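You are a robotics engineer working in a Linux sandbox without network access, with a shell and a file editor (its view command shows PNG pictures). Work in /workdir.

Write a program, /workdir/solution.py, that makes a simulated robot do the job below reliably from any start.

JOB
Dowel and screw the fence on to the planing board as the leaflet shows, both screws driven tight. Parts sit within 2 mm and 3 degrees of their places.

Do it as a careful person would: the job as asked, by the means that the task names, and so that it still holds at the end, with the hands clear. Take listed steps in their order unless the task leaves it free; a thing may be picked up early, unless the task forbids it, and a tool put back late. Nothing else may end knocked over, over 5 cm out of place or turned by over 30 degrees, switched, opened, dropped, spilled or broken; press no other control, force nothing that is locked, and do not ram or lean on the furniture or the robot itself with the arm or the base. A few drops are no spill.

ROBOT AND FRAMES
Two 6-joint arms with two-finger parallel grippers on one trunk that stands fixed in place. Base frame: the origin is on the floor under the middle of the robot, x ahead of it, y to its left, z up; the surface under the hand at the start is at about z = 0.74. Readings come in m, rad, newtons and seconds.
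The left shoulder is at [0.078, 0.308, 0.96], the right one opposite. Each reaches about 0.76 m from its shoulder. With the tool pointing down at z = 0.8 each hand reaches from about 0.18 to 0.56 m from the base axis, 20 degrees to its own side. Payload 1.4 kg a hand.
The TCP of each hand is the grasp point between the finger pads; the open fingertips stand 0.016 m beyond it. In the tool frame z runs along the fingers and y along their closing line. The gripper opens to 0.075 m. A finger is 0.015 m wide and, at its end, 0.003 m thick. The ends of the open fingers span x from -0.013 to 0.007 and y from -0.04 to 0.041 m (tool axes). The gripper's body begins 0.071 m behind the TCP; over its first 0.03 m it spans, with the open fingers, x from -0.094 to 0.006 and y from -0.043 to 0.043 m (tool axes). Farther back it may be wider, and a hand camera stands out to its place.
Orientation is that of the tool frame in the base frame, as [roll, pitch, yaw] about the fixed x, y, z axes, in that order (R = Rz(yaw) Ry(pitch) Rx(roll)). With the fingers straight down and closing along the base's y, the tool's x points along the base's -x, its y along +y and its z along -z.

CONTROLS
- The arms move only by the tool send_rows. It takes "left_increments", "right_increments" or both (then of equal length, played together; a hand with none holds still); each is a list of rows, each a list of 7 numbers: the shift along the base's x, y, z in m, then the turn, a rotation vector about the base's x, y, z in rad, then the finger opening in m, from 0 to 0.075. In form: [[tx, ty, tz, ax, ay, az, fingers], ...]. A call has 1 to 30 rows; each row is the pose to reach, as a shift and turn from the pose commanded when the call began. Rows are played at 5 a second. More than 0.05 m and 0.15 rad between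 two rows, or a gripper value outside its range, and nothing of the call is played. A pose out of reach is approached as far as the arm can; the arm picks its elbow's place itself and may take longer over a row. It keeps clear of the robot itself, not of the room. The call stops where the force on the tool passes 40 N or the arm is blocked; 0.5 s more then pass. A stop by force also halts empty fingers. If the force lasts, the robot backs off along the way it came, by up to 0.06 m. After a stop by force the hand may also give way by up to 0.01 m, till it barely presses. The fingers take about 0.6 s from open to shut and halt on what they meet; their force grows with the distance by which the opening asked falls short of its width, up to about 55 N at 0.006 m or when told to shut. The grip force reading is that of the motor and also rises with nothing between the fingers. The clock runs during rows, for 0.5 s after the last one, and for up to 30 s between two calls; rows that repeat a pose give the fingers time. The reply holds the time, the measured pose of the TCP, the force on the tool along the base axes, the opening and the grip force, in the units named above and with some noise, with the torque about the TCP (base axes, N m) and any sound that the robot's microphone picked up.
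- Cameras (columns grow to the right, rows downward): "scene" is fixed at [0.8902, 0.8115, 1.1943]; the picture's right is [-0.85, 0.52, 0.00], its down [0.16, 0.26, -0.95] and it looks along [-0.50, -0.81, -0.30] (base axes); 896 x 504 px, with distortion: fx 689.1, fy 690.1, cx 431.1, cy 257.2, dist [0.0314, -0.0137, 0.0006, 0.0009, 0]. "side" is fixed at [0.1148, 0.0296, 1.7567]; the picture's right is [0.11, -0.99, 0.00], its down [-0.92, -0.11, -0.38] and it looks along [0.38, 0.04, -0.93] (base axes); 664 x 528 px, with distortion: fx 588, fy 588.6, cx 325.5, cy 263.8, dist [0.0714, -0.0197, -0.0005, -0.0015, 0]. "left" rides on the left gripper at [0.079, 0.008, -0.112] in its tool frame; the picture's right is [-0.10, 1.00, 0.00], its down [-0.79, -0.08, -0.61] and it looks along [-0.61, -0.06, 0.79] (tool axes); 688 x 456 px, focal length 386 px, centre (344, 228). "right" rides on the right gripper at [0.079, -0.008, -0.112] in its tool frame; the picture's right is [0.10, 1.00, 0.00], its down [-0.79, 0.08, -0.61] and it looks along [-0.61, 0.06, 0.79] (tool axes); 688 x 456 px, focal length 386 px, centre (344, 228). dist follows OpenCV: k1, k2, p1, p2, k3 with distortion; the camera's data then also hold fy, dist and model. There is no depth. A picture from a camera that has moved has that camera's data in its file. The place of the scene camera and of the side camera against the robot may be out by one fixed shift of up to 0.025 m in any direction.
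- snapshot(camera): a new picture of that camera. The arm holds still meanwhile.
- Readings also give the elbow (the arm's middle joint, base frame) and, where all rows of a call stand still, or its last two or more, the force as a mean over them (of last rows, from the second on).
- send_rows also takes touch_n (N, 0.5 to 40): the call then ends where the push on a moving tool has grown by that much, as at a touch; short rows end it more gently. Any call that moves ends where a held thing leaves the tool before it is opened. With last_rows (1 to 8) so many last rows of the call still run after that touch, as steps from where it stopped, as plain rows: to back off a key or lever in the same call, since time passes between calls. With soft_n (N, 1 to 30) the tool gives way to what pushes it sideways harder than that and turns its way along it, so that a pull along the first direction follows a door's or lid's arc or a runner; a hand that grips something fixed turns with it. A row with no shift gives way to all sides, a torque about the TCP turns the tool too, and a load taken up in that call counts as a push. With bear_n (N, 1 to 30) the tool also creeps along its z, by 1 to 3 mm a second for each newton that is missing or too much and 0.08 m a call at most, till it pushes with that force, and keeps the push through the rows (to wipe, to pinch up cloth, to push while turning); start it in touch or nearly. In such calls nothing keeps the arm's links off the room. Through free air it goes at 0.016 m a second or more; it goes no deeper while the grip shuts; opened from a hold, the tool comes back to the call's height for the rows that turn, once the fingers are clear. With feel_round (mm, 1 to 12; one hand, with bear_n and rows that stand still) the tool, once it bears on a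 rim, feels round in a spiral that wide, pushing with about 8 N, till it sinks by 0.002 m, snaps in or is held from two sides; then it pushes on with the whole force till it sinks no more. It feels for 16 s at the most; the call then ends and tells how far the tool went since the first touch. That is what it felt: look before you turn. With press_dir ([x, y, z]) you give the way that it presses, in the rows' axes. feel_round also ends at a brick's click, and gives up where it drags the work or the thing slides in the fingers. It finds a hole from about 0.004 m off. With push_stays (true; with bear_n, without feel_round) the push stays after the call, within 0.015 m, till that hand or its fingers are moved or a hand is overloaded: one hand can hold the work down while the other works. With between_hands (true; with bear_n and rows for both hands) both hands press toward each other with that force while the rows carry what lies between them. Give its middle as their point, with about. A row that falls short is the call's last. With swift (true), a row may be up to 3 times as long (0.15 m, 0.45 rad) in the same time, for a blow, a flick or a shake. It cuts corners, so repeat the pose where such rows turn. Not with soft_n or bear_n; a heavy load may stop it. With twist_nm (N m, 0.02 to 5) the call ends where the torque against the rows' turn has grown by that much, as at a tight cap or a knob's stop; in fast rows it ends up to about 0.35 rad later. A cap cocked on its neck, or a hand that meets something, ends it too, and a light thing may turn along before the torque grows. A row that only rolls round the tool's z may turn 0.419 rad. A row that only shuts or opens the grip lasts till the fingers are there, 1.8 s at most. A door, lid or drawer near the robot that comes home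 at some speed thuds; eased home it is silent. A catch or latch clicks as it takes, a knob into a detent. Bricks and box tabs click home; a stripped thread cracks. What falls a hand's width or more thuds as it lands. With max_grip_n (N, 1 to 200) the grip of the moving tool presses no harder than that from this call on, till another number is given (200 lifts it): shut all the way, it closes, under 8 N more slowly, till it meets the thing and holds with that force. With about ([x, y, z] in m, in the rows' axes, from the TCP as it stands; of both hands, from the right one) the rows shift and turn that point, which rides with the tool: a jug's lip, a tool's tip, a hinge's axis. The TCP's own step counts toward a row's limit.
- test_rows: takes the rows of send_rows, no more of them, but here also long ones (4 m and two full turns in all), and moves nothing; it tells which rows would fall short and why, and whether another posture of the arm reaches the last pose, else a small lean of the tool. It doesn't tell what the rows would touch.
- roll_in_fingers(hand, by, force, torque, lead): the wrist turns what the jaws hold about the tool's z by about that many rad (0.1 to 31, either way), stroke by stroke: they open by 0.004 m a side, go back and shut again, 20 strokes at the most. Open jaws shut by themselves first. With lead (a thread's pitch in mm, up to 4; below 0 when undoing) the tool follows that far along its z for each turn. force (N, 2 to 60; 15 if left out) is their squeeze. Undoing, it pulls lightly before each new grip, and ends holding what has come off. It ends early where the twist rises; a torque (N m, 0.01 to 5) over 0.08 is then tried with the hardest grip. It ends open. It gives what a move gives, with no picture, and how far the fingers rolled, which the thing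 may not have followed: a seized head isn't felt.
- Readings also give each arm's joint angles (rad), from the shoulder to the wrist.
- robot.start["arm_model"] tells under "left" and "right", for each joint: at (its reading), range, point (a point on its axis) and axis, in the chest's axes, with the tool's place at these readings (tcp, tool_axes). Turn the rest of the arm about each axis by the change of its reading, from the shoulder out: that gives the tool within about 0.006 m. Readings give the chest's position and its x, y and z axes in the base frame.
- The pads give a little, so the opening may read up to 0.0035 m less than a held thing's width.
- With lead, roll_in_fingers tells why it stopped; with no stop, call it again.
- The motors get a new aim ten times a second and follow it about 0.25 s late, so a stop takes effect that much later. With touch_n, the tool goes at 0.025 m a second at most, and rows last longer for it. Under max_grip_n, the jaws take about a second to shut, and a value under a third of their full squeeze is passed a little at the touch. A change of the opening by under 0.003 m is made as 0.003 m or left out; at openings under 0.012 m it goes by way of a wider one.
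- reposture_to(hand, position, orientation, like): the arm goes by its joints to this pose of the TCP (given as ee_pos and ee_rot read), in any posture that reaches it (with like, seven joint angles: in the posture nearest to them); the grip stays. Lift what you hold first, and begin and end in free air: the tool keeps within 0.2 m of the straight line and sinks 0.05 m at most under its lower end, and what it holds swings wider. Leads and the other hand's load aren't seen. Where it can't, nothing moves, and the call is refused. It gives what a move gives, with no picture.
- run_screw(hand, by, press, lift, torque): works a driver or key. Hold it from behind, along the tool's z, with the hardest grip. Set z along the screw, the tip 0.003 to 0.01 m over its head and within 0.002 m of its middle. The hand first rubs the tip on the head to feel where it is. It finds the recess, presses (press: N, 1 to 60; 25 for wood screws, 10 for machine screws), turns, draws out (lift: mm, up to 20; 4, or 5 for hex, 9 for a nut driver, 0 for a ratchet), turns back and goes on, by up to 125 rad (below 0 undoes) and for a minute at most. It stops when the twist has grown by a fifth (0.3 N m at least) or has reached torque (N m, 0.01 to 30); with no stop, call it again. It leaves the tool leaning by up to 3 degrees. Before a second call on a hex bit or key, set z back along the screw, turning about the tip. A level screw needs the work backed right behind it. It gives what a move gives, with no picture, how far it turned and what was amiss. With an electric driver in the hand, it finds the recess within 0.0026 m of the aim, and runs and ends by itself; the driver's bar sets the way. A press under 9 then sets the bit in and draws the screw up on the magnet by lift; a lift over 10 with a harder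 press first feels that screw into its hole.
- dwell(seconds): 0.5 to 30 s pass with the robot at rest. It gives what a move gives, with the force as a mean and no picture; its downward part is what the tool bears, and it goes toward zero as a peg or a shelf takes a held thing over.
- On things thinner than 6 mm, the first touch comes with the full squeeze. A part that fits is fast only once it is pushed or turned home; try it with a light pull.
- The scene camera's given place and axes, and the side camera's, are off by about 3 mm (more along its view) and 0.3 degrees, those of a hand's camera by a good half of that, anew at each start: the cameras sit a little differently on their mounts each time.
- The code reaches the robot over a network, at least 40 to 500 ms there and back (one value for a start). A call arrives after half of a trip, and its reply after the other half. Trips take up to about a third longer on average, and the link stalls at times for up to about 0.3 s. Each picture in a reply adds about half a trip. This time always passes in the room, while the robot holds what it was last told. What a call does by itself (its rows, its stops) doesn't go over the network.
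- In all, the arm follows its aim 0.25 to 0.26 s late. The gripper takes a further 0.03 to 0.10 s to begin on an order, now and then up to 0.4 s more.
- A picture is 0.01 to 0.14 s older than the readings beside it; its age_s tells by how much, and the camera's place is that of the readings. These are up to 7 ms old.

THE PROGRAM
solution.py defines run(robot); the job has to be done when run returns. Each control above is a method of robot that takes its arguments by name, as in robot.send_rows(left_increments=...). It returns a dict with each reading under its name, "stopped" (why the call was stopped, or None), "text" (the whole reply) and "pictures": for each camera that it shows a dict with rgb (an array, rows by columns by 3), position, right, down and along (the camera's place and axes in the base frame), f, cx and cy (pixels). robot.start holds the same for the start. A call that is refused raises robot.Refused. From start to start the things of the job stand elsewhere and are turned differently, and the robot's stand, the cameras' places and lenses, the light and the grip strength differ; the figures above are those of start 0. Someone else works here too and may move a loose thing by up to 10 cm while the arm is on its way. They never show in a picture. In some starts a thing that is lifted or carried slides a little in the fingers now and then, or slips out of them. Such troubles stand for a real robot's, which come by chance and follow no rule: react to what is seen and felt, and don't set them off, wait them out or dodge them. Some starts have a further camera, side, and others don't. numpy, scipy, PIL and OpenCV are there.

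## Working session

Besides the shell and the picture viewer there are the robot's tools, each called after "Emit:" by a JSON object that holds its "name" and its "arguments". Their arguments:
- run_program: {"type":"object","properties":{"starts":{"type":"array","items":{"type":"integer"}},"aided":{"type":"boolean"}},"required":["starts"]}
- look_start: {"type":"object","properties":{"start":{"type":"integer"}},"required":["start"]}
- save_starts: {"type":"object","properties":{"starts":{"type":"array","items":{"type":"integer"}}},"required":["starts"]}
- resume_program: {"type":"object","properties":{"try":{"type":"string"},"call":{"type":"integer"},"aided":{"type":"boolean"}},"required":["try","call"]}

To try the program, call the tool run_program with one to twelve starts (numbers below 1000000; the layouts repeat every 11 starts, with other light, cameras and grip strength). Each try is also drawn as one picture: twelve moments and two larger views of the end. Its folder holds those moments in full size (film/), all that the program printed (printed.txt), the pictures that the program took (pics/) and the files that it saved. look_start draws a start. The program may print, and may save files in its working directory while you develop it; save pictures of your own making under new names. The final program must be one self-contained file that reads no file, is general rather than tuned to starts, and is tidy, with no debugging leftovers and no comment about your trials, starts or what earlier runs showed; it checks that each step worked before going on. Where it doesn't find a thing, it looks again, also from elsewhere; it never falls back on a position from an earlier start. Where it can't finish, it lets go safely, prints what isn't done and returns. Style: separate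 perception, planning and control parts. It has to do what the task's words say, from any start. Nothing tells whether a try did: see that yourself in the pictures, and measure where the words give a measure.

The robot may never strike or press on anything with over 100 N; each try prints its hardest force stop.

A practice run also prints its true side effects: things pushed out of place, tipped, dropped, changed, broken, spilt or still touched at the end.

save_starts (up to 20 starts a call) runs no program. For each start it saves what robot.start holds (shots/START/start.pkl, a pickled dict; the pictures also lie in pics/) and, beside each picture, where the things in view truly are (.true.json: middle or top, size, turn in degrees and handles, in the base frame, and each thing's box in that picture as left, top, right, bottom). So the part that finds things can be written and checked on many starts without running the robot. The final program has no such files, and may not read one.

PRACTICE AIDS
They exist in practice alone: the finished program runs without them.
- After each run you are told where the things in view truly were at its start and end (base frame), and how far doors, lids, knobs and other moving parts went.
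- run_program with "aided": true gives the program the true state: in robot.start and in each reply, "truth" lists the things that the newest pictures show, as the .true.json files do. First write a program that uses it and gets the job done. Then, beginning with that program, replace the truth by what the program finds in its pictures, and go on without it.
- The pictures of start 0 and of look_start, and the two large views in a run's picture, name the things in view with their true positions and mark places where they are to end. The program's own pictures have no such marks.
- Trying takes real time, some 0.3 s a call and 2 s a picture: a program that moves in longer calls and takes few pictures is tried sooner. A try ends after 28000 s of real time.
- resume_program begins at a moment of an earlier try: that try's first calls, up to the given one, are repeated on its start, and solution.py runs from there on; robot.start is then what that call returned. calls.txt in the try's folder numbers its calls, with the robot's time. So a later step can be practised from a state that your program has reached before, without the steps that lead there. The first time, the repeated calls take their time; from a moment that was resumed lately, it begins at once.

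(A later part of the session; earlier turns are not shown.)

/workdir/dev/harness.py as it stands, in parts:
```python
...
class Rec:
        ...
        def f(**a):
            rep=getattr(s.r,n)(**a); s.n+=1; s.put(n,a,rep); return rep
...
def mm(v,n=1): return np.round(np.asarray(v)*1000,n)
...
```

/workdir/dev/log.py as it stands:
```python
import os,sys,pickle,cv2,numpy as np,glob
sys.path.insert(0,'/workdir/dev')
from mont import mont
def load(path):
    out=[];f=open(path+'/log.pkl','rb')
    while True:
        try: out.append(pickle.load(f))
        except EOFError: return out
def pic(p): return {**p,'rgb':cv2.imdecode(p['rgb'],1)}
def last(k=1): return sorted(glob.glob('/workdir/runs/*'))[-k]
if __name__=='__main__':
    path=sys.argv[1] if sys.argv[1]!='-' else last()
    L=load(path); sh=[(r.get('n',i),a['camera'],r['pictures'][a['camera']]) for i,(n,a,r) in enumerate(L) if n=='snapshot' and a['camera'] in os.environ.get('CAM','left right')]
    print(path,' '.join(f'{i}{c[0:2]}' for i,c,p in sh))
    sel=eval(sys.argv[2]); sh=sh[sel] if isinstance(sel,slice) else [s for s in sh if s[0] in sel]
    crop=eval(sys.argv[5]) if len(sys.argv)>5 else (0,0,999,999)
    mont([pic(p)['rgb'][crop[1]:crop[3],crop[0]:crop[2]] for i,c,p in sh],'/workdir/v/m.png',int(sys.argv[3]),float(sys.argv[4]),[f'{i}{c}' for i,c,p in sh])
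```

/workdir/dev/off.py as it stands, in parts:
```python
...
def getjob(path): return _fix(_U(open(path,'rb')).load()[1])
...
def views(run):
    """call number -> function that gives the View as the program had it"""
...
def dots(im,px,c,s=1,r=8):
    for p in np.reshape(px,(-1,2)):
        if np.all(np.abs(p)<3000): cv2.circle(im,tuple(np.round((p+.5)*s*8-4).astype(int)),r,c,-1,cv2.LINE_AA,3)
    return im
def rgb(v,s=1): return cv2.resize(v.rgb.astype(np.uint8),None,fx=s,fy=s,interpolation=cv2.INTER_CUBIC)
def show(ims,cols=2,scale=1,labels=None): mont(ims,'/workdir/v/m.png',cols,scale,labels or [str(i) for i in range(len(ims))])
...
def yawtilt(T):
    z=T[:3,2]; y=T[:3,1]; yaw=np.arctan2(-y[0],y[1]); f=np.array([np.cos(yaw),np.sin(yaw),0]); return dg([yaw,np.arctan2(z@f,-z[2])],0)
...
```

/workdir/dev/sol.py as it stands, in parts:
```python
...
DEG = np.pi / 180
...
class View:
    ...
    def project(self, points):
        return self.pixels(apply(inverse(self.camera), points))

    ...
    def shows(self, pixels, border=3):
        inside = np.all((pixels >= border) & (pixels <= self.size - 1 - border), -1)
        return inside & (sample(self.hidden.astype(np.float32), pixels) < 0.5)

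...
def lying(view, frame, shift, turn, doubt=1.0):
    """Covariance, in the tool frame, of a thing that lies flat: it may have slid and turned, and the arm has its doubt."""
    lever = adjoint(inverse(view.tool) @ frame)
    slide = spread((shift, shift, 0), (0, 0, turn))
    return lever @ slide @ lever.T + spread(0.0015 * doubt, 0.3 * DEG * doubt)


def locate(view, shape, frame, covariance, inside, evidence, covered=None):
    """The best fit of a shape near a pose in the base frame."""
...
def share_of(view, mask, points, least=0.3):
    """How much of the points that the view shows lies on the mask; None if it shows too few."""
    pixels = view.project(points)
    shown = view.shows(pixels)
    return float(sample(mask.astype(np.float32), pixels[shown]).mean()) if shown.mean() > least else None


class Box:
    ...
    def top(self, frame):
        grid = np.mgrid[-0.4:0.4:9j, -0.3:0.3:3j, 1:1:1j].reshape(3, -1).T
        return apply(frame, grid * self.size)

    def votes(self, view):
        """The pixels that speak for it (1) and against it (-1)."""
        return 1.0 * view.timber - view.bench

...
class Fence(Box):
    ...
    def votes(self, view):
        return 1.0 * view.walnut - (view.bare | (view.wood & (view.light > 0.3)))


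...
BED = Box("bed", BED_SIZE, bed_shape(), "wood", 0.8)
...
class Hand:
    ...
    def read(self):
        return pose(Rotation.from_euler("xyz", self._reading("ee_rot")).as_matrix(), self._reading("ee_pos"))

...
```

Emit:
{"name": "run_program", "arguments": {"starts": [11,24,14,17,20,21], "aided": true}}

```text
start 11: the program ran to its end; ended at 931 s after 638 calls; force stops 5, the hardest at 43 N; side effects: none; picture: runs/051_start11/film.png
truly, at the start (base frame, m): rebated birch bed middle [0.449, -0.182, 0.752], turned 95.0 degrees; walnut fence middle [0.638, 0.02, 0.751], turned -179.0 degrees; wooden dowel middle [0.609, -0.084, 0.744], turned 139.0 degrees; wooden dowel middle [0.605, 0.083, 0.744], turned 42.0 degrees; wood screw middle [0.443, 0.083, 0.763], turned 11.0 degrees; wood screw middle [0.473, 0.088, 0.763], turned 11.0 degrees; walnut peg middle [0.405, 0.321, 0.765], turned 90.0 degrees; walnut peg middle [0.405, 0.289, 0.765], turned 90.0 degrees; walnut peg middle [0.405, 0.257, 0.765], turned 90.0 degrees; peg block middle [0.405, 0.273, 0.751], turned -90.0 degrees; walnut peg middle [0.405, 0.225, 0.765], turned 90.0 degrees; electric cross screwdriver middle [0.567, -0.371, 0.899], turned 0.0 degrees; screw stand middle [0.429, 0.079, 0.756], turned 11.0 degrees; way bar (green end pushed in: it drives in; red: o middle [0.567, -0.376, 0.848], slid to 0.005 (shut -0.005, open 0.005); tenoned rail middle [0.585, 0.297, 0.756], turned -91.0 degrees; electric cross screwdriver shaft middle [0.567, -0.37, 0.795], turned to 0.0 degrees (shut 0.0, open 360.0)
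truly, at the end (base frame, m): rebated birch bed middle [0.449, -0.181, 0.752], turned 95.0 degrees; walnut fence middle [0.481, -0.263, 0.775], turned -175.0 degrees; wooden dowel middle [0.534, -0.259, 0.763], turned 42.0 degrees; wooden dowel middle [0.428, -0.268, 0.763], turned 118.0 degrees; wood screw middle [0.461, -0.265, 0.768], turned 7.0 degrees; wood screw middle [0.501, -0.262, 0.768], turned 38.0 degrees; walnut peg middle [0.405, 0.321, 0.765], turned 90.0 degrees; walnut peg middle [0.405, 0.289, 0.765], turned 90.0 degrees; walnut peg middle [0.405, 0.257, 0.765], turned 90.0 degrees; peg block middle [0.405, 0.273, 0.751], turned -90.0 degrees; electric cross screwdriver middle [0.567, -0.369, 0.899], turned 0.0 degrees; walnut peg middle [0.405, 0.225, 0.765], turned 90.0 degrees; way bar (green end pushed in: it drives in; red: o middle [0.567, -0.374, 0.849], slid to 0.005 (shut -0.005, open 0.005); electric cross screwdriver shaft middle [0.567, -0.37, 0.795], turned to -5207.8 degrees (shut 0.0, open 360.0); tenoned rail middle [0.585, 0.297, 0.756], turned -91.0 degrees; cross screwdriver middle [0.653, -0.37, 0.841], turned 0.0 degrees
truly, parts that move: way bar (green end pushed in: it drives in; red: o slides from -5 (shut) to 5 (open) mm: 5 at the start, 5 to 5 on the way, 5 at the end; electric cross screwdriver shaft turns from 0 (shut) to 360 (open) degrees: 0 at the start, -5207.9 to 0 on the way, -5207.8 at the end
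The fence is dowelled and screwed on.

start 24: the program ran to its end; ended at 967 s after 719 calls; force stops 6, the hardest at 49 N; side effects: none; picture: runs/051_start24/film.png
truly, at the start (base frame, m): rebated birch bed middle [0.498, -0.112, 0.752], turned 92.0 degrees; walnut fence middle [0.658, -0.045, 0.751], turned -97.0 degrees; wooden dowel middle [0.386, 0.113, 0.744], turned -49.0 degrees; wooden dowel middle [0.625, 0.141, 0.744], turned 142.0 degrees; wood screw middle [0.504, 0.104, 0.763], turned 8.0 degrees; wood screw middle [0.533, 0.108, 0.763], turned 8.0 degrees; walnut peg middle [0.455, 0.371, 0.765], turned 90.0 degrees; walnut peg middle [0.455, 0.339, 0.765], turned 90.0 degrees; walnut peg middle [0.455, 0.307, 0.765], turned 90.0 degrees; peg block middle [0.455, 0.323, 0.751], turned -90.0 degrees; walnut peg middle [0.455, 0.275, 0.765], turned 90.0 degrees; electric cross screwdriver middle [0.617, -0.321, 0.899], turned 0.0 degrees; way bar (green end pushed in: it drives in; red: o middle [0.617, -0.326, 0.848], slid to 0.005 (shut -0.005, open 0.005); electric cross screwdriver shaft middle [0.617, -0.32, 0.795], turned to 0.0 degrees (shut 0.0, open 360.0); tenoned rail middle [0.635, 0.347, 0.756], turned -91.0 degrees
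truly, at the end (base frame, m): rebated birch bed middle [0.496, -0.107, 0.752], turned 92.0 degrees; walnut fence middle [0.523, -0.191, 0.775], turned -178.0 degrees; wooden dowel middle [0.47, -0.193, 0.764], turned 112.0 degrees; wooden dowel middle [0.576, -0.19, 0.763], turned 82.0 degrees; wood screw middle [0.503, -0.192, 0.768], turned 62.0 degrees; wood screw middle [0.543, -0.191, 0.768], turned -107.0 degrees; walnut peg middle [0.455, 0.371, 0.765], turned 90.0 degrees; walnut peg middle [0.455, 0.339, 0.765], turned 90.0 degrees; walnut peg middle [0.455, 0.307, 0.765], turned 90.0 degrees; peg block middle [0.455, 0.323, 0.751], turned -90.0 degrees; walnut peg middle [0.455, 0.275, 0.765], turned 90.0 degrees; electric cross screwdriver middle [0.616, -0.319, 0.899], turned 0.0 degrees; way bar (green end pushed in: it drives in; red: o middle [0.616, -0.324, 0.848], slid to 0.005 (shut -0.005, open 0.005); electric cross screwdriver shaft middle [0.617, -0.32, 0.795], turned to -5233.2 degrees (shut 0.0, open 360.0); slotted stile middle [0.575, 0.21, 0.756], turned 1.0 degrees; tenoned rail middle [0.635, 0.347, 0.756], turned -91.0 degrees
truly, parts that move: way bar (green end pushed in: it drives in; red: o slides from -5 (shut) to 5 (open) mm: 5 at the start, 5 to 5 on the way, 5 at the end; electric cross screwdriver shaft turns from 0 (shut) to 360 (open) degrees: 0 at the start, -5233.3 to 0 on the way, -5233.2 at the end
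Trouble: the dowel is not in its hole.
The fence is dowelled and screwed on.

start 14: the program ran to its end; ended at 901 s after 629 calls; force stops 6, the hardest at 46 N; side effects: none; picture: runs/051_start14/film.png
truly, at the start (base frame, m): rebated birch bed middle [0.495, -0.13, 0.752], turned 88.0 degrees; walnut fence middle [0.678, 0.076, 0.751], turned -175.0 degrees; wooden dowel middle [0.681, -0.075, 0.744], turned 74.0 degrees; wooden dowel middle [0.544, 0.108, 0.744], turned -156.0 degrees; wood screw middle [0.465, 0.071, 0.763], turned 10.0 degrees; wood screw middle [0.494, 0.076, 0.763], turned 10.0 degrees; walnut peg middle [0.455, 0.321, 0.765], turned 90.0 degrees; electric cross screwdriver middle [0.617, -0.371, 0.899], turned 0.0 degrees; walnut peg middle [0.455, 0.289, 0.765], turned 90.0 degrees; way bar (green end pushed in: it drives in; red: o middle [0.617, -0.376, 0.848], slid to 0.005 (shut -0.005, open 0.005); walnut peg middle [0.455, 0.257, 0.765], turned 90.0 degrees; peg block middle [0.455, 0.273, 0.751], turned -90.0 degrees; electric cross screwdriver shaft middle [0.617, -0.37, 0.795], turned to 0.0 degrees (shut 0.0, open 360.0); screw stand middle [0.45, 0.068, 0.756], turned 10.0 degrees; walnut peg middle [0.455, 0.225, 0.765], turned 90.0 degrees; tool block middle [0.66, -0.37, 0.775], turned 0.0 degrees
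truly, at the end (base frame, m): rebated birch bed middle [0.493, -0.127, 0.752], turned 88.0 degrees; walnut fence middle [0.516, -0.213, 0.775], turned 178.0 degrees; wooden dowel middle [0.569, -0.214, 0.763], turned -180.0 degrees; wooden dowel middle [0.463, -0.211, 0.763], turned 175.0 degrees; wood screw middle [0.496, -0.212, 0.768], turned 36.0 degrees; wood screw middle [0.536, -0.213, 0.768], turned 21.0 degrees; walnut peg middle [0.455, 0.321, 0.765], turned 90.0 degrees; walnut peg middle [0.455, 0.289, 0.765], turned 90.0 degrees; walnut peg middle [0.455, 0.257, 0.765], turned 90.0 degrees; peg block middle [0.455, 0.273, 0.751], turned -90.0 degrees; walnut peg middle [0.455, 0.225, 0.765], turned 90.0 degrees; electric cross screwdriver middle [0.616, -0.37, 0.899], turned 1.0 degrees; way bar (green end pushed in: it drives in; red: o middle [0.617, -0.375, 0.849], slid to 0.005 (shut -0.005, open 0.005); electric cross screwdriver shaft middle [0.617, -0.37, 0.795], turned to -5224.2 degrees (shut 0.0, open 360.0); tenoned rail middle [0.635, 0.297, 0.756], turned -91.0 degrees; tool block middle [0.66, -0.37, 0.775], turned 0.0 degrees
truly, parts that move: way bar (green end pushed in: it drives in; red: o slides from -5 (shut) to 5 (open) mm: 5 at the start, 5 to 5 on the way, 5 at the end; electric cross screwdriver shaft turns from 0 (shut) to 360 (open) degrees: 0 at the start, -5224.2 to 0 on the way, -5224.2 at the end
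Trouble: the fence is no longer where it was.
Trouble: a thing is no longer where it was.
Trouble: the right arm's move was cut short (stopped in row 6 (right hand): the arm was blocked; the commanded pose is now the measured one).
The fence is dowelled and screwed on.

start 17: the program ran to its end; ended at 599 s after 343 calls; force stops 0; side effects: none; picture: runs/051_start17/film.png
truly, at the start (base frame, m): rebated birch bed middle [0.45, 0.013, 0.752], turned 84.0 degrees; walnut fence middle [0.648, 0.022, 0.751], turned -89.0 degrees; wooden dowel middle [0.591, 0.223, 0.744], turned 53.0 degrees; wooden dowel middle [0.599, 0.06, 0.744], turned -106.0 degrees; wood screw middle [0.457, 0.198, 0.763], turned 5.0 degrees; wood screw middle [0.487, 0.2, 0.763], turned 5.0 degrees; screw stand middle [0.442, 0.196, 0.756], turned 5.0 degrees; walnut peg middle [0.405, 0.375, 0.765], turned 90.0 degrees; walnut peg middle [0.405, 0.407, 0.765], turned 90.0 degrees; slotted stile middle [0.525, 0.31, 0.756], turned 1.0 degrees; peg block middle [0.405, 0.423, 0.751], turned -90.0 degrees; walnut peg middle [0.405, 0.439, 0.765], turned 90.0 degrees; walnut peg middle [0.405, 0.471, 0.765], turned 90.0 degrees; electric cross screwdriver middle [0.567, -0.221, 0.899], turned 0.0 degrees; way bar (green end pushed in: it drives in; red: o middle [0.567, -0.226, 0.848], slid to 0.005 (shut -0.005, open 0.005); tenoned rail middle [0.585, 0.378, 0.756], turned -89.0 degrees
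truly, at the end (base frame, m): rebated birch bed middle [0.449, 0.013, 0.752], turned 83.0 degrees; walnut fence middle [0.648, 0.022, 0.751], turned -89.0 degrees; wooden dowel middle [0.411, -0.068, 0.763], turned 147.0 degrees; wooden dowel middle [0.451, 0.05, 0.768], turned 84.0 degrees; wood screw middle [0.457, 0.198, 0.763], turned 5.0 degrees; wood screw middle [0.487, 0.2, 0.763], turned 5.0 degrees; walnut peg middle [0.405, 0.375, 0.765], turned 90.0 degrees; peg block middle [0.405, 0.423, 0.751], turned -90.0 degrees; electric cross screwdriver middle [0.567, -0.221, 0.899], turned 0.0 degrees; screw stand middle [0.442, 0.196, 0.756], turned 5.0 degrees; slotted stile middle [0.525, 0.31, 0.756], turned 1.0 degrees; way bar (green end pushed in: it drives in; red: o middle [0.567, -0.226, 0.848], slid to 0.005 (shut -0.005, open 0.005); electric cross screwdriver shaft middle [0.567, -0.22, 0.795], turned to 0.0 degrees (shut 0.0, open 360.0); tenoned rail middle [0.585, 0.378, 0.756], turned -89.0 degrees; tenoned rail middle [0.585, 0.447, 0.756], turned -91.0 degrees; cross screwdriver middle [0.651, -0.22, 0.841], turned 0.0 degrees
truly, parts that move: way bar (green end pushed in: it drives in; red: o slides from -5 (shut) to 5 (open) mm: 5 at the start, 5 to 5 on the way, 5 at the end; electric cross screwdriver shaft turns from 0 (shut) to 360 (open) degrees: 0 at the start, 0 to 0 on the way, 0 at the end
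Trouble: the bed is no longer where it was.
Trouble: the bed is no longer where it was.
Trouble: the bed is no longer where it was.
Trouble: the bed is no longer where it was.
Trouble: the bed is no longer where it was.
Not done: dowel 2, the fence, screw 1, screw 2.

start 20: the program ran to its end; ended at 560 s after 295 calls; force stops 0; side effects: none; picture: runs/051_start20/film.png
truly, at the start (base frame, m): rebated birch bed middle [0.443, -0.07, 0.752], turned 85.0 degrees; walnut fence middle [0.773, 0.116, 0.751], turned -38.0 degrees; wooden dowel middle [0.624, -0.034, 0.744], turned 15.0 degrees; wooden dowel middle [0.558, 0.175, 0.744], turned -10.0 degrees; wood screw middle [0.481, 0.126, 0.763], turned 8.0 degrees; wood screw middle [0.511, 0.131, 0.763], turned 8.0 degrees; screw stand middle [0.466, 0.123, 0.756], turned 8.0 degrees; walnut peg middle [0.405, 0.325, 0.765], turned 90.0 degrees; walnut peg middle [0.405, 0.357, 0.765], turned 90.0 degrees; slotted stile middle [0.525, 0.26, 0.756], turned 1.0 degrees; peg block middle [0.405, 0.373, 0.751], turned -90.0 degrees; walnut peg middle [0.405, 0.389, 0.765], turned 90.0 degrees; electric cross screwdriver middle [0.567, -0.271, 0.899], turned 0.0 degrees; walnut peg middle [0.405, 0.421, 0.765], turned 90.0 degrees; way bar (green end pushed in: it drives in; red: o middle [0.567, -0.276, 0.848], slid to 0.005 (shut -0.005, open 0.005); electric cross screwdriver shaft middle [0.567, -0.27, 0.795], turned to 0.0 degrees (shut 0.0, open 360.0)
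truly, at the end (base frame, m): rebated birch bed middle [0.443, -0.07, 0.752], turned 85.0 degrees; walnut fence middle [0.773, 0.116, 0.751], turned -38.0 degrees; wooden dowel middle [0.445, -0.035, 0.768], turned 85.0 degrees; wooden dowel middle [0.408, -0.152, 0.764], turned 101.0 degrees; wood screw middle [0.481, 0.126, 0.763], turned 8.0 degrees; wood screw middle [0.511, 0.131, 0.763], turned 8.0 degrees; walnut peg middle [0.405, 0.357, 0.765], turned 90.0 degrees; walnut peg middle [0.405, 0.325, 0.765], turned 90.0 degrees; peg block middle [0.405, 0.373, 0.751], turned -90.0 degrees; electric cross screwdriver middle [0.567, -0.271, 0.899], turned 0.0 degrees; way bar (green end pushed in: it drives in; red: o middle [0.567, -0.276, 0.848], slid to 0.005 (shut -0.005, open 0.005); electric cross screwdriver shaft middle [0.567, -0.27, 0.795], turned to 0.0 degrees (shut 0.0, open 360.0); slotted stile middle [0.525, 0.26, 0.756], turned 1.0 degrees; tenoned rail middle [0.585, 0.397, 0.756], turned -91.0 degrees; tenoned rail middle [0.585, 0.328, 0.756], turned -89.0 degrees; cross screwdriver middle [0.651, -0.27, 0.841], turned 0.0 degrees
truly, parts that move: way bar (green end pushed in: it drives in; red: o slides from -5 (shut) to 5 (open) mm: 5 at the start, 5 to 5 on the way, 5 at the end; electric cross screwdriver shaft turns from 0 (shut) to 360 (open) degrees: 0 at the start, 0 to 0 on the way, 0 at the end
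Trouble: the grip missed.
Trouble: the bed is no longer where it was.
Trouble: the bed is no longer where it was.
Trouble: the bed is no longer where it was.
Trouble: the bed is no longer where it was.
Not done: dowel 2, the fence, screw 1, screw 2.

start 21: the program ran to its end; ended at 1065 s after 613 calls; force stops 5, the hardest at 42 N; side effects: none; picture: runs/051_start21/film.png
truly, at the start (base frame, m): rebated birch bed middle [0.461, -0.191, 0.752], turned 79.0 degrees; walnut fence middle [0.579, 0.031, 0.751], turned 169.0 degrees; wooden dowel middle [0.607, -0.219, 0.744], turned -20.0 degrees; wooden dowel middle [0.719, -0.066, 0.744], turned 171.0 degrees; wood screw middle [0.441, 0.018, 0.763], turned 1.0 degrees; wood screw middle [0.471, 0.019, 0.763], turned 1.0 degrees; electric cross screwdriver middle [0.567, -0.421, 0.899], turned 0.0 degrees; walnut peg middle [0.405, 0.271, 0.765], turned 90.0 degrees; way bar (green end pushed in: it drives in; red: o middle [0.567, -0.426, 0.848], slid to 0.005 (shut -0.005, open 0.005); walnut peg middle [0.405, 0.239, 0.765], turned 90.0 degrees; electric cross screwdriver shaft middle [0.567, -0.42, 0.795], turned to 0.0 degrees (shut 0.0, open 360.0); walnut peg middle [0.405, 0.207, 0.765], turned 90.0 degrees; peg block middle [0.405, 0.223, 0.751], turned -90.0 degrees; walnut peg middle [0.405, 0.175, 0.765], turned 90.0 degrees; cross screwdriver middle [0.651, -0.42, 0.841], turned 0.0 degrees; tool block middle [0.61, -0.42, 0.775], turned 0.0 degrees
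truly, at the end (base frame, m): rebated birch bed middle [0.461, -0.19, 0.752], turned 79.0 degrees; walnut fence middle [0.47, -0.279, 0.775], turned 169.0 degrees; wooden dowel middle [0.418, -0.269, 0.763], turned 105.0 degrees; wooden dowel middle [0.522, -0.289, 0.763], turned 108.0 degrees; wood screw middle [0.45, -0.275, 0.768], turned -60.0 degrees; wood screw middle [0.489, -0.282, 0.768], turned 120.0 degrees; walnut peg middle [0.405, 0.271, 0.765], turned 90.0 degrees; electric cross screwdriver middle [0.569, -0.42, 0.899], turned 2.0 degrees; walnut peg middle [0.405, 0.239, 0.765], turned 90.0 degrees; way bar (green end pushed in: it drives in; red: o middle [0.568, -0.425, 0.848], slid to 0.005 (shut -0.005, open 0.005); walnut peg middle [0.405, 0.207, 0.765], turned 90.0 degrees; peg block middle [0.405, 0.223, 0.751], turned -90.0 degrees; electric cross screwdriver shaft middle [0.568, -0.42, 0.795], turned to -5454.6 degrees (shut 0.0, open 360.0); walnut peg middle [0.405, 0.175, 0.765], turned 90.0 degrees; cross screwdriver middle [0.651, -0.42, 0.841], turned 0.0 degrees; tool block middle [0.61, -0.42, 0.775], turned 0.0 degrees
truly, parts that move: way bar (green end pushed in: it drives in; red: o slides from -5 (shut) to 5 (open) mm: 5 at the start, 5 to 5 on the way, 5 at the end; electric cross screwdriver shaft turns from 0 (shut) to 360 (open) degrees: 0 at the start, -5454.7 to 0.1 on the way, -5454.6 at the end
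Trouble: no dowel is to be had.
The fence is dowelled and screwed on.
```

```bash
cd /workdir; for r in 17 20; do echo "== $r"; W=130 dev/n runs/051_start$r | head -60; done
```

```text
== 17
32 sightings 10 misfit 78 marks 1 tips ['left', 'right'] ('bed', 451.0, 10.0, -7.0) ('block', 608.0, -224.0, -0.0) ('fence', 650.0
32 CHECKPOINT findingtheparts
32 clock 62.8
32 dowel [591.5 220.4 744] left cost 0.2
34 seen [0 -0.6 0] -0.12
39 take left height 2.1 width 6.2
45 put 2.7
52 on bed [0.3 25.2 28] -0.84 0.81
59 take right height 3.2 width 6.2
64 held 7.8 [0.3 1.1] 0.149
67 bed 66 67 [-0.6 0.5 0.6] [0.14 0.06 -0.01]
71 surface 2.4
76 off [0.3 -0.8 -2.6]
79 peck 0 [2.7 4.4 5.4]
88 datum 2.2
92 bed 218 222 [-2 0.6 0.3] [-0.03 -0.05 -0.74]
96 home 10.6 off [0.3 0.5] 38
101 bed 219 223 [0.1 -0.2 0] [-0.03 -0.03 0.02]
109 home 3.9 off [1.7 -0] 38
113 bed 218 222 [0.1 -0.5 0.1] [-0.14 -0.13 0.18]
119 home 4.0 off [-0.3 0.8] 38
124 bed 219 223 [-0.8 1.2 0.5] [0.06 -0.02 0.12]
136 home 0.1 off [0.9 1.1] 38
138 CHECKPOINT dowel1
138 clock 213.1
138 dowel [599.9 56.8 744] left cost 0.6
141 seen [2.3 -0.2 0] 0.08
149 take left height 1.2 width 6.2
155 put 2.1
162 on bed [-8.2 21.8 28] 1.2 0.81
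168 take right height 3.7 width 6.2
173 held 7.3 [-1.6 1.4] 0.179
176 TROUBLE the bed is no longer where it was sight_bed:1126 < _aim:2184 < _insert:2156 < fit:2083 < persist:2634
183 put 4.1
199 on bed [-4.7 29.7 28] -3.15 0.64
205 take right height 4.0 width 6.2
210 held 7.3 [-1.2 0.4] 0.171
213 TROUBLE the bed is no longer where it was sight_bed:1126 < _aim:2184 < _insert:2156 < fit:2083 < persist:2634
220 put 4.4
236 on bed [-3.3 28.8 28] 0.82 0.72
243 take right height 4.4 width 6.2
248 held 7.3 [-1.2 0.8] 0.163
251 TROUBLE the bed is no longer where it was sight_bed:1126 < _aim:2184 < _insert:2156 < fit:2083 < persist:2634
257 put 4.4
277 on bed [1.1 29.7 28] -0.46 0.67
285 take right height 3.5 width 6.2
290 held 7.6 [-0.6 0.9] 0.146
293 TROUBLE the bed is no longer where it was sight_bed:1126 < _aim:2184 < _insert:2156 < fit:2083 < persist:2634
299 put 3.6
315 on bed [-3.7 28.2 28] -0.02 0.67
324 take right height 3.9 width 6.2
329 held 7.6 [-0.4 0.8] 0.148
332 TROUBLE the bed is no longer where it was sight_bed:1126 < _aim:2184 < _insert:2156 < fit:2083 < persist:2634
332 CHECKPOINT dowel2
332 clock 575.5 ['dowel 2']
332 CHECKPOINT thefence
332 clock 575.5 ['dowel 2', 'the fence']
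332 CHECKPOINT screw1
332 clock 575.5 ['dowel 2', 'the fence', 'screw 1']
332 CHECKPOINT screw2
== 20
30 sightings 10 misfit 77 marks 1 tips ['left', 'right'] ('bed', 444.0, -72.0, -5.0) ('block', 610.0, -273.0, -1.0) ('fence', 777.
30 CHECKPOINT findingtheparts
30 clock 60.5
30 dowel [560.8 174.6 744] left cost 1.03
32 seen [0 -2.5 0] 0.5
37 take left height 2.4 width 6.2
43 put 2.2
50 on bed [-8.8 22 28] 0.85 0.67
56 take right height 4.8 width 6.2
61 held 7.5 [3.4 -1.4] 0.145
64 bed 83 84 [0.4 0.6 0.9] [0.23 -0.21 0.03]
68 surface 8.0
75 off [0.3 -0.1 -1.8]
78 peck 0 [3 4.1 5.2]
87 datum 2.9
91 bed 209 213 [0.4 -0.9 1] [0.09 -0.11 -0.35]
96 home 8.9 off [-1.1 -0.5] 38
101 bed 211 215 [0.1 0 0.8] [0.07 -0.12 0.01]
106 home 0.7 off [-0.5 -0.4] 38
108 CHECKPOINT dowel1
108 clock 190.9
108 dowel [625.7 -37.5 744] right cost 2.1
110 seen [5.8 2.4 0] -6.53
115 take right height 4.2 width 0.0
118 TROUBLE the grip missed take:1986 < _fetch:2124 < _staged:2096 < fit:2082 < persist:2634
128 dowel [618.8 -35.7 744] left cost 1.08
131 seen [0.4 -0.8 0] -0.01
137 take left height 2.2 width 6.2
143 put 3.7
150 on bed [-10.4 20.2 28] 4.22 0.61
156 take right height 4.5 width 6.2
161 held 7.8 [3.8 -1.2] 0.166
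168 TROUBLE the bed is no longer where it was sight_bed:1126 < _aim:2184 < _insert:2156 < fit:2083 < persist:2634
174 put 4.9
190 on bed [-3.3 28.5 28] -1.29 0.67
197 take right height 4.4 width 6.2
202 held 7.2 [1.3 -1.4] 0.15
205 TROUBLE the bed is no longer where it was sight_bed:1126 < _aim:2184 < _insert:2156 < fit:2083 < persist:2634
211 put 4.6
227 on bed [1.5 34.5 28] 1.11 0.89
233 take right height 4.3 width 6.2
238 held 7.5 [1.4 -0.6] 0.139
242 TROUBLE the bed is no longer where it was sight_bed:1126 < _aim:2184 < _insert:2156 < fit:2083 < persist:2634
249 put 5.1
267 on bed [-4.1 30.7 28] -0.21 0.75
273 take right height 4.6 width 6.2
278 held 7.3 [2.3 -1] 0.146
284 TROUBLE the bed is no longer where it was sight_bed:1126 < _aim:2184 < _insert:2156 < fit:2083 < persist:2634
284 CHECKPOINT dowel2
284 clock 535.6 ['dowel 2']
284 CHECKPOINT thefence
284 clock 535.6 ['dowel 2', 'the fence']
284 CHECKPOINT screw1
284 clock 535.6 ['dowel 2', 'the fence', 'screw 1']
284 CHECKPOINT screw2
284 clock 535.6 ['dowel 2', 'the fence', 'screw 1', 'screw 2']
290 put 4.9
```

```bash
cd /workdir; for r in 24 14 21; do echo "== $r"; W=130 dev/n runs/051_start$r | grep -v -e " bed " -e shaft -e outlook -e "screw on" -e " off \[" -e "in hand" -e CHECK| head -70; done
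```

```text
== 24
30 sightings 10 misfit 66 marks 1 tips ['left', 'right'] ('bed', 502.0, -107.0, 2.0) ('fence', 664.0, -40.0, 83.0) ('stand', 492.0
30 clock 50.6
30 dowel [390.6 118 744] right cost 0.2
33 seen [-1.9 -0.6 0] 0.37
40 take right height 2.8 width 6.2
46 put 2.5
61 take right height 3.6 width 6.2
65 held 7.3 [-1.2 0.6] 0.177
74 surface 2.8
84 peck 0 [0.4 0.1]
100 peck 1 [2.9 4.6 5.6]
109 datum 1.9
140 clock 187.8
140 dowel [628.9 146 744] left cost 1.7
143 seen [2 0.4 0] -0.16
150 take left height 2.5 width 28.9
156 put 0.9
171 take right height 3.3 width 6.2
176 held 7.7 [-0.7 1.3] 0.131
183 surface -0.3
191 peck 0 [-0 -0.2]
203 peck 1 [4.1 3.6 3]
212 datum 2.0
250 TROUBLE the dowel is not in its hole _press_home:2211 < fit:2084 < persist:2634
268 take right height 3.1 width 6.2
272 held 7.3 [-1.2 0.6] 0.161
279 surface 5.1
286 peck 0 [-0.1 -0.3]
296 peck 1 [4.2 8 7.6]
305 datum 1.6
342 clock 453.0
342 fence cost 8.17 [7.9 6.8 5.2 10.2 7.9 6 7.2]
362 nudged [14.9 -4.4] 82.85 44.85 55.31
362 fence cost 6.04 [6 27.1 28.6 28.3 5.5 5.1 5.1]
379 nudged [-4 1.2] 55.31 17.31 37.26
379 fence cost 3.87
381 fence right 2.9 123 125 [-1.1 1 0]
388 take right height 1.7 width 39.4
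395 put 3.7
403 fence right 0.5 93 95 [4 -0.4 0]
407 take right height 0.0 width 39.4
411 held fence 75 77 [-0.9 0.4 -0.4] [-0.13 0.04 -0.05]
416 surface 1.7 [[0.8 0.6 1.5]
 [0.8 0.1 1.9]]
426 peck 0 [-3.2 -4.6 -5.2 -5.4] [-3 -3.9 -4.3 -3.5]
436 datum 1.7
446 datum 1.6
455 home 1 9.0 0.6 46
463 home 0 3.4 0.8 46
472 home 1 3.1 1.2 46
482 home 0 1.7 0.4 46
491 home 1 2.3 0.8 46
498 home 0 1.0 2.8 46
505 home 1 0.4 2.9 54
512 home 0 -0.4 0.3 54
514 clock 702.8
535 aim [-2.6 0.3]
559 aim [-2.6 0.5]
599 heard click
603 driven 1 0.7 [0.4 -0.7 -1.8 -2.5 -0.3 -0.1]
605 clock 824.8
614 aim [-0.8 2]
642 aim [-5.5 -0.7]
688 heard click
692 driven 1 1.4 [0.2 -1.1 -2.1 -1.9 -1.4 -0.2 0]
694 clock 938.0
== 14
30 sightings 8 misfit 58 marks 1 tips ['left', 'right'] ('bed', 493.0, -128.0, -2.0) ('fence', 677.0, 78.0, 5.0) ('stand', 449.0, 
30 clock 50.5
30 dowel [542 109.7 744] left cost 1.53
32 seen [0.4 1.7 0] -0.75
38 take left height 3.9 width 6.1
44 put 3.2
57 take right height 1.8 width 6.1
61 held 7.6 [2.3 1.5] 0.137
68 surface 2.8
77 peck 0 [-0.2 0.2]
88 peck 1 [3.7 5.7 7.6]
97 datum 1.2
119 clock 174.4
119 dowel [679.5 -72.2 744] right cost 2.82
121 seen [2.9 -0.2 0] 1.51
126 take right height 3.1 width 6.1
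132 put -0.2
144 take right height 1.9 width 6.4
148 held 7.1 [0.5 1.3] 0.168
158 surface 8.6
166 peck 0 [4.3 6.1 8.1]
175 datum 1.7
204 clock 290.4
204 fence cost 3.1
207 TROUBLE the fence is no longer where it was _take:2245 < _fetch:2277 < fit:2225 < persist:2634
216 fence cost 1.42
219 fence left 0.5 94 97 [2.4 2.2 0]
224 take left height 2.7 width 39.4
232 put 2.2
241 fence right 0.5 99 99 [11.3 3.3 -10.5]
241 TROUBLE a thing is no longer where it was follow:1419 < _take:2248 < fit:2226 < persist:2634
253 fence right 0.5 95 95 [-0.1 0.6 0]
256 take right height 0.0 width 39.4
262 held fence 81 83 [-2 -0.1 -1.3] [-0.34 0.16 0.32]
267 surface 1.2 [[1.1 0.5 0.8]
 [1.1 0.3 1.6]]
275 peck 0 [-2.7 -3.6 -4 -4.4] [-2.7 -3.6 -3.5 -2.3]
284 datum 0.8
291 datum 1.5
299 home 1 7.9 2.0 46
308 home 0 3.8 3.7 46
316 home 1 2.4 0.6 46
324 home 0 1.7 1.5 46
331 home 1 1.3 0.3 46
339 home 0 0.7 2.2 46
347 home 1 0.3 1.5 46
349 clock 520.6
380 aim [-0.2 -2.5]
408 aim [-5.6 1.1]
452 heard click
456 driven 1 3.0 [-0.2 -1.1 -2.1 -2.4 -1.9 -0.8 -0.1]
458 clock 667.0
469 aim [-1.1 -0.9]
494 aim [-3.9 1.1]
498 sink 3.2 [1.9 0.1 5.1]
525 TROUBLE the right arm's move was cut short (stopped in row 6 (right hand): the arm was blocked; the commanded pose is now the 
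541 aim [-0.4 3.2]
551 aim [-3.3 0.2]
596 heard click
600 driven 1 2.8 [-0.1 -0.4 -1.5 -2.5 -1.9 -0.8 -0.2]
602 clock 866.6
== 21
30 sightings 8 misfit 79 marks 1 tips ['left', 'right'] ('bed', 455.0, -198.0, -12.0) ('block', 601.0, -429.0, -1.0) ('fence', 577
30 clock 64.5
30 dowel [601.8 -227.1 744] right cost 0.2
33 seen [-0.1 1.5 0] 0.36
38 take right height 2.0 width 6.2
44 put 2.1
58 take right height 4.0 width 6.2
62 held 7.6 [0.4 0.3] 0.122
69 surface -1.5
83 peck 0 [1.7 2.5 3.3]
92 datum 1.6
136 clock 243.9
136 TROUBLE no dowel is to be had _fetch:2119 < _staged:2096 < fit:2082 < persist:2634
146 dowel [717.8 -73.9 744] right cost 5.88
148 seen [1 3.8 0] -0.06
155 take right height 4.0 width 6.2
161 put 3.8
175 take right height 4.0 width 6.2
179 held 7.5 [0.4 0.3] 0.151
186 surface 1.2
198 peck 0 [2.8 4.8 6.2]
207 datum 1.7
255 clock 450.2
255 fence cost 1.37
258 fence left 0.9 94 97 [-2.7 -1.1 0]
264 take left height 1.4 width 39.5
271 put 2.0
280 fence right 0.0 96 97 [-0.6 -0.9 0]
283 take right height 0.0 width 39.5
288 held fence 63 72 [-0.4 1.2 -0.9] [-0.38 0.04 -0.26]
292 surface 0.4 [[0.5 -0.5 0.3]
 [0.6 -0.1 0.6]]
301 peck 0 [-2.7 -3.7 -5.4 -6.9] [-2.5 -3.4 -4.9 -5.9]
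310 datum 1.7
318 datum 1.9
325 home 1 7.5 0.6 46
334 home 0 3.6 2.0 46
342 home 1 2.9 3.0 46
349 home 0 2.3 0.9 46
356 home 1 1.1 0.1 46
363 home 0 1.2 1.0 46
370 home 1 0.3 0.8 46
377 home 0 0.4 0.9 46
379 clock 670.8
401 aim [-0.3 -2.1]
428 aim [-2.2 1.6]
431 sink 2.2 [-0.5 2.1 1.4]
474 heard click
478 driven 1 2.6 [-0.3 -1 -2 -3 -2 -0.5 -0]
480 clock 847.1
490 aim [-0.8 -2.7]
523 aim [-3.7 -0.2]
528 sink 3.3 [1.8 -1 4.9]
577 heard click
581 driven 1 2.5 [-0.6 -1.3 -2.3 -2.5 -2.3 -0.9 -0.3 -0]
583 clock 1018.0
```

```bash
cd /workdir; python3 - <<'E'
import sys; sys.path.insert(0,'/workdir/dev')
exec(open('/workdir/dev/off.py').read())
ims=[]
for run,ks,ck in (('runs/051_start17',(67,176),'dowel1'),('runs/051_start20',(64,168),'dowel1'),('runs/051_start24',(179,180,181),'dowel1')):
    V=views(run); S=getjob(f'{run}/{ck}.pkl').crew.scene
    for k in ks:
        if k not in V: continue
        v=V[k](); f=locate(v,BED.shape,S[BED],lying(v,S[BED],.003,2*DEG,1),v.timber,BED.votes(v))
        print(run,k,f.matched,f.expected,share_of(v,v.wood,BED.top(f.world),.1),v.shows(v.project(BED.top(f.world))).mean(),mm(f.world[:3,3]-S[BED][:3,3]),yawtilt(v.tool))
        ims.append(dots(rgb(v),f.edges[f.good],(255,0,0),r=14))
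V=views('runs/051_start20'); v=V[110](); ims.append(rgb(v))
show(ims,3,.72)
E
```

```text
runs/051_start17 67 66 67 1.0 0.5925925925925926 [ 2.6 -1.1  0.6] [130. -32.]
runs/051_start17 176 91 93 None 0.07407407407407407 [ 0.6 -0.5  0.1] [130. -31.]
runs/051_start20 64 83 84 1.0 0.5185185185185185 [-0.5  0.9  0.9] [120. -31.]
runs/051_start20 168 100 106 None 0.07407407407407407 [0.1 0.8 1.4] [120. -31.]
runs/051_start24 179 111 117 1.0 0.18518518518518517 [ 0.  -1.8  0.7] [125. -31.]
```

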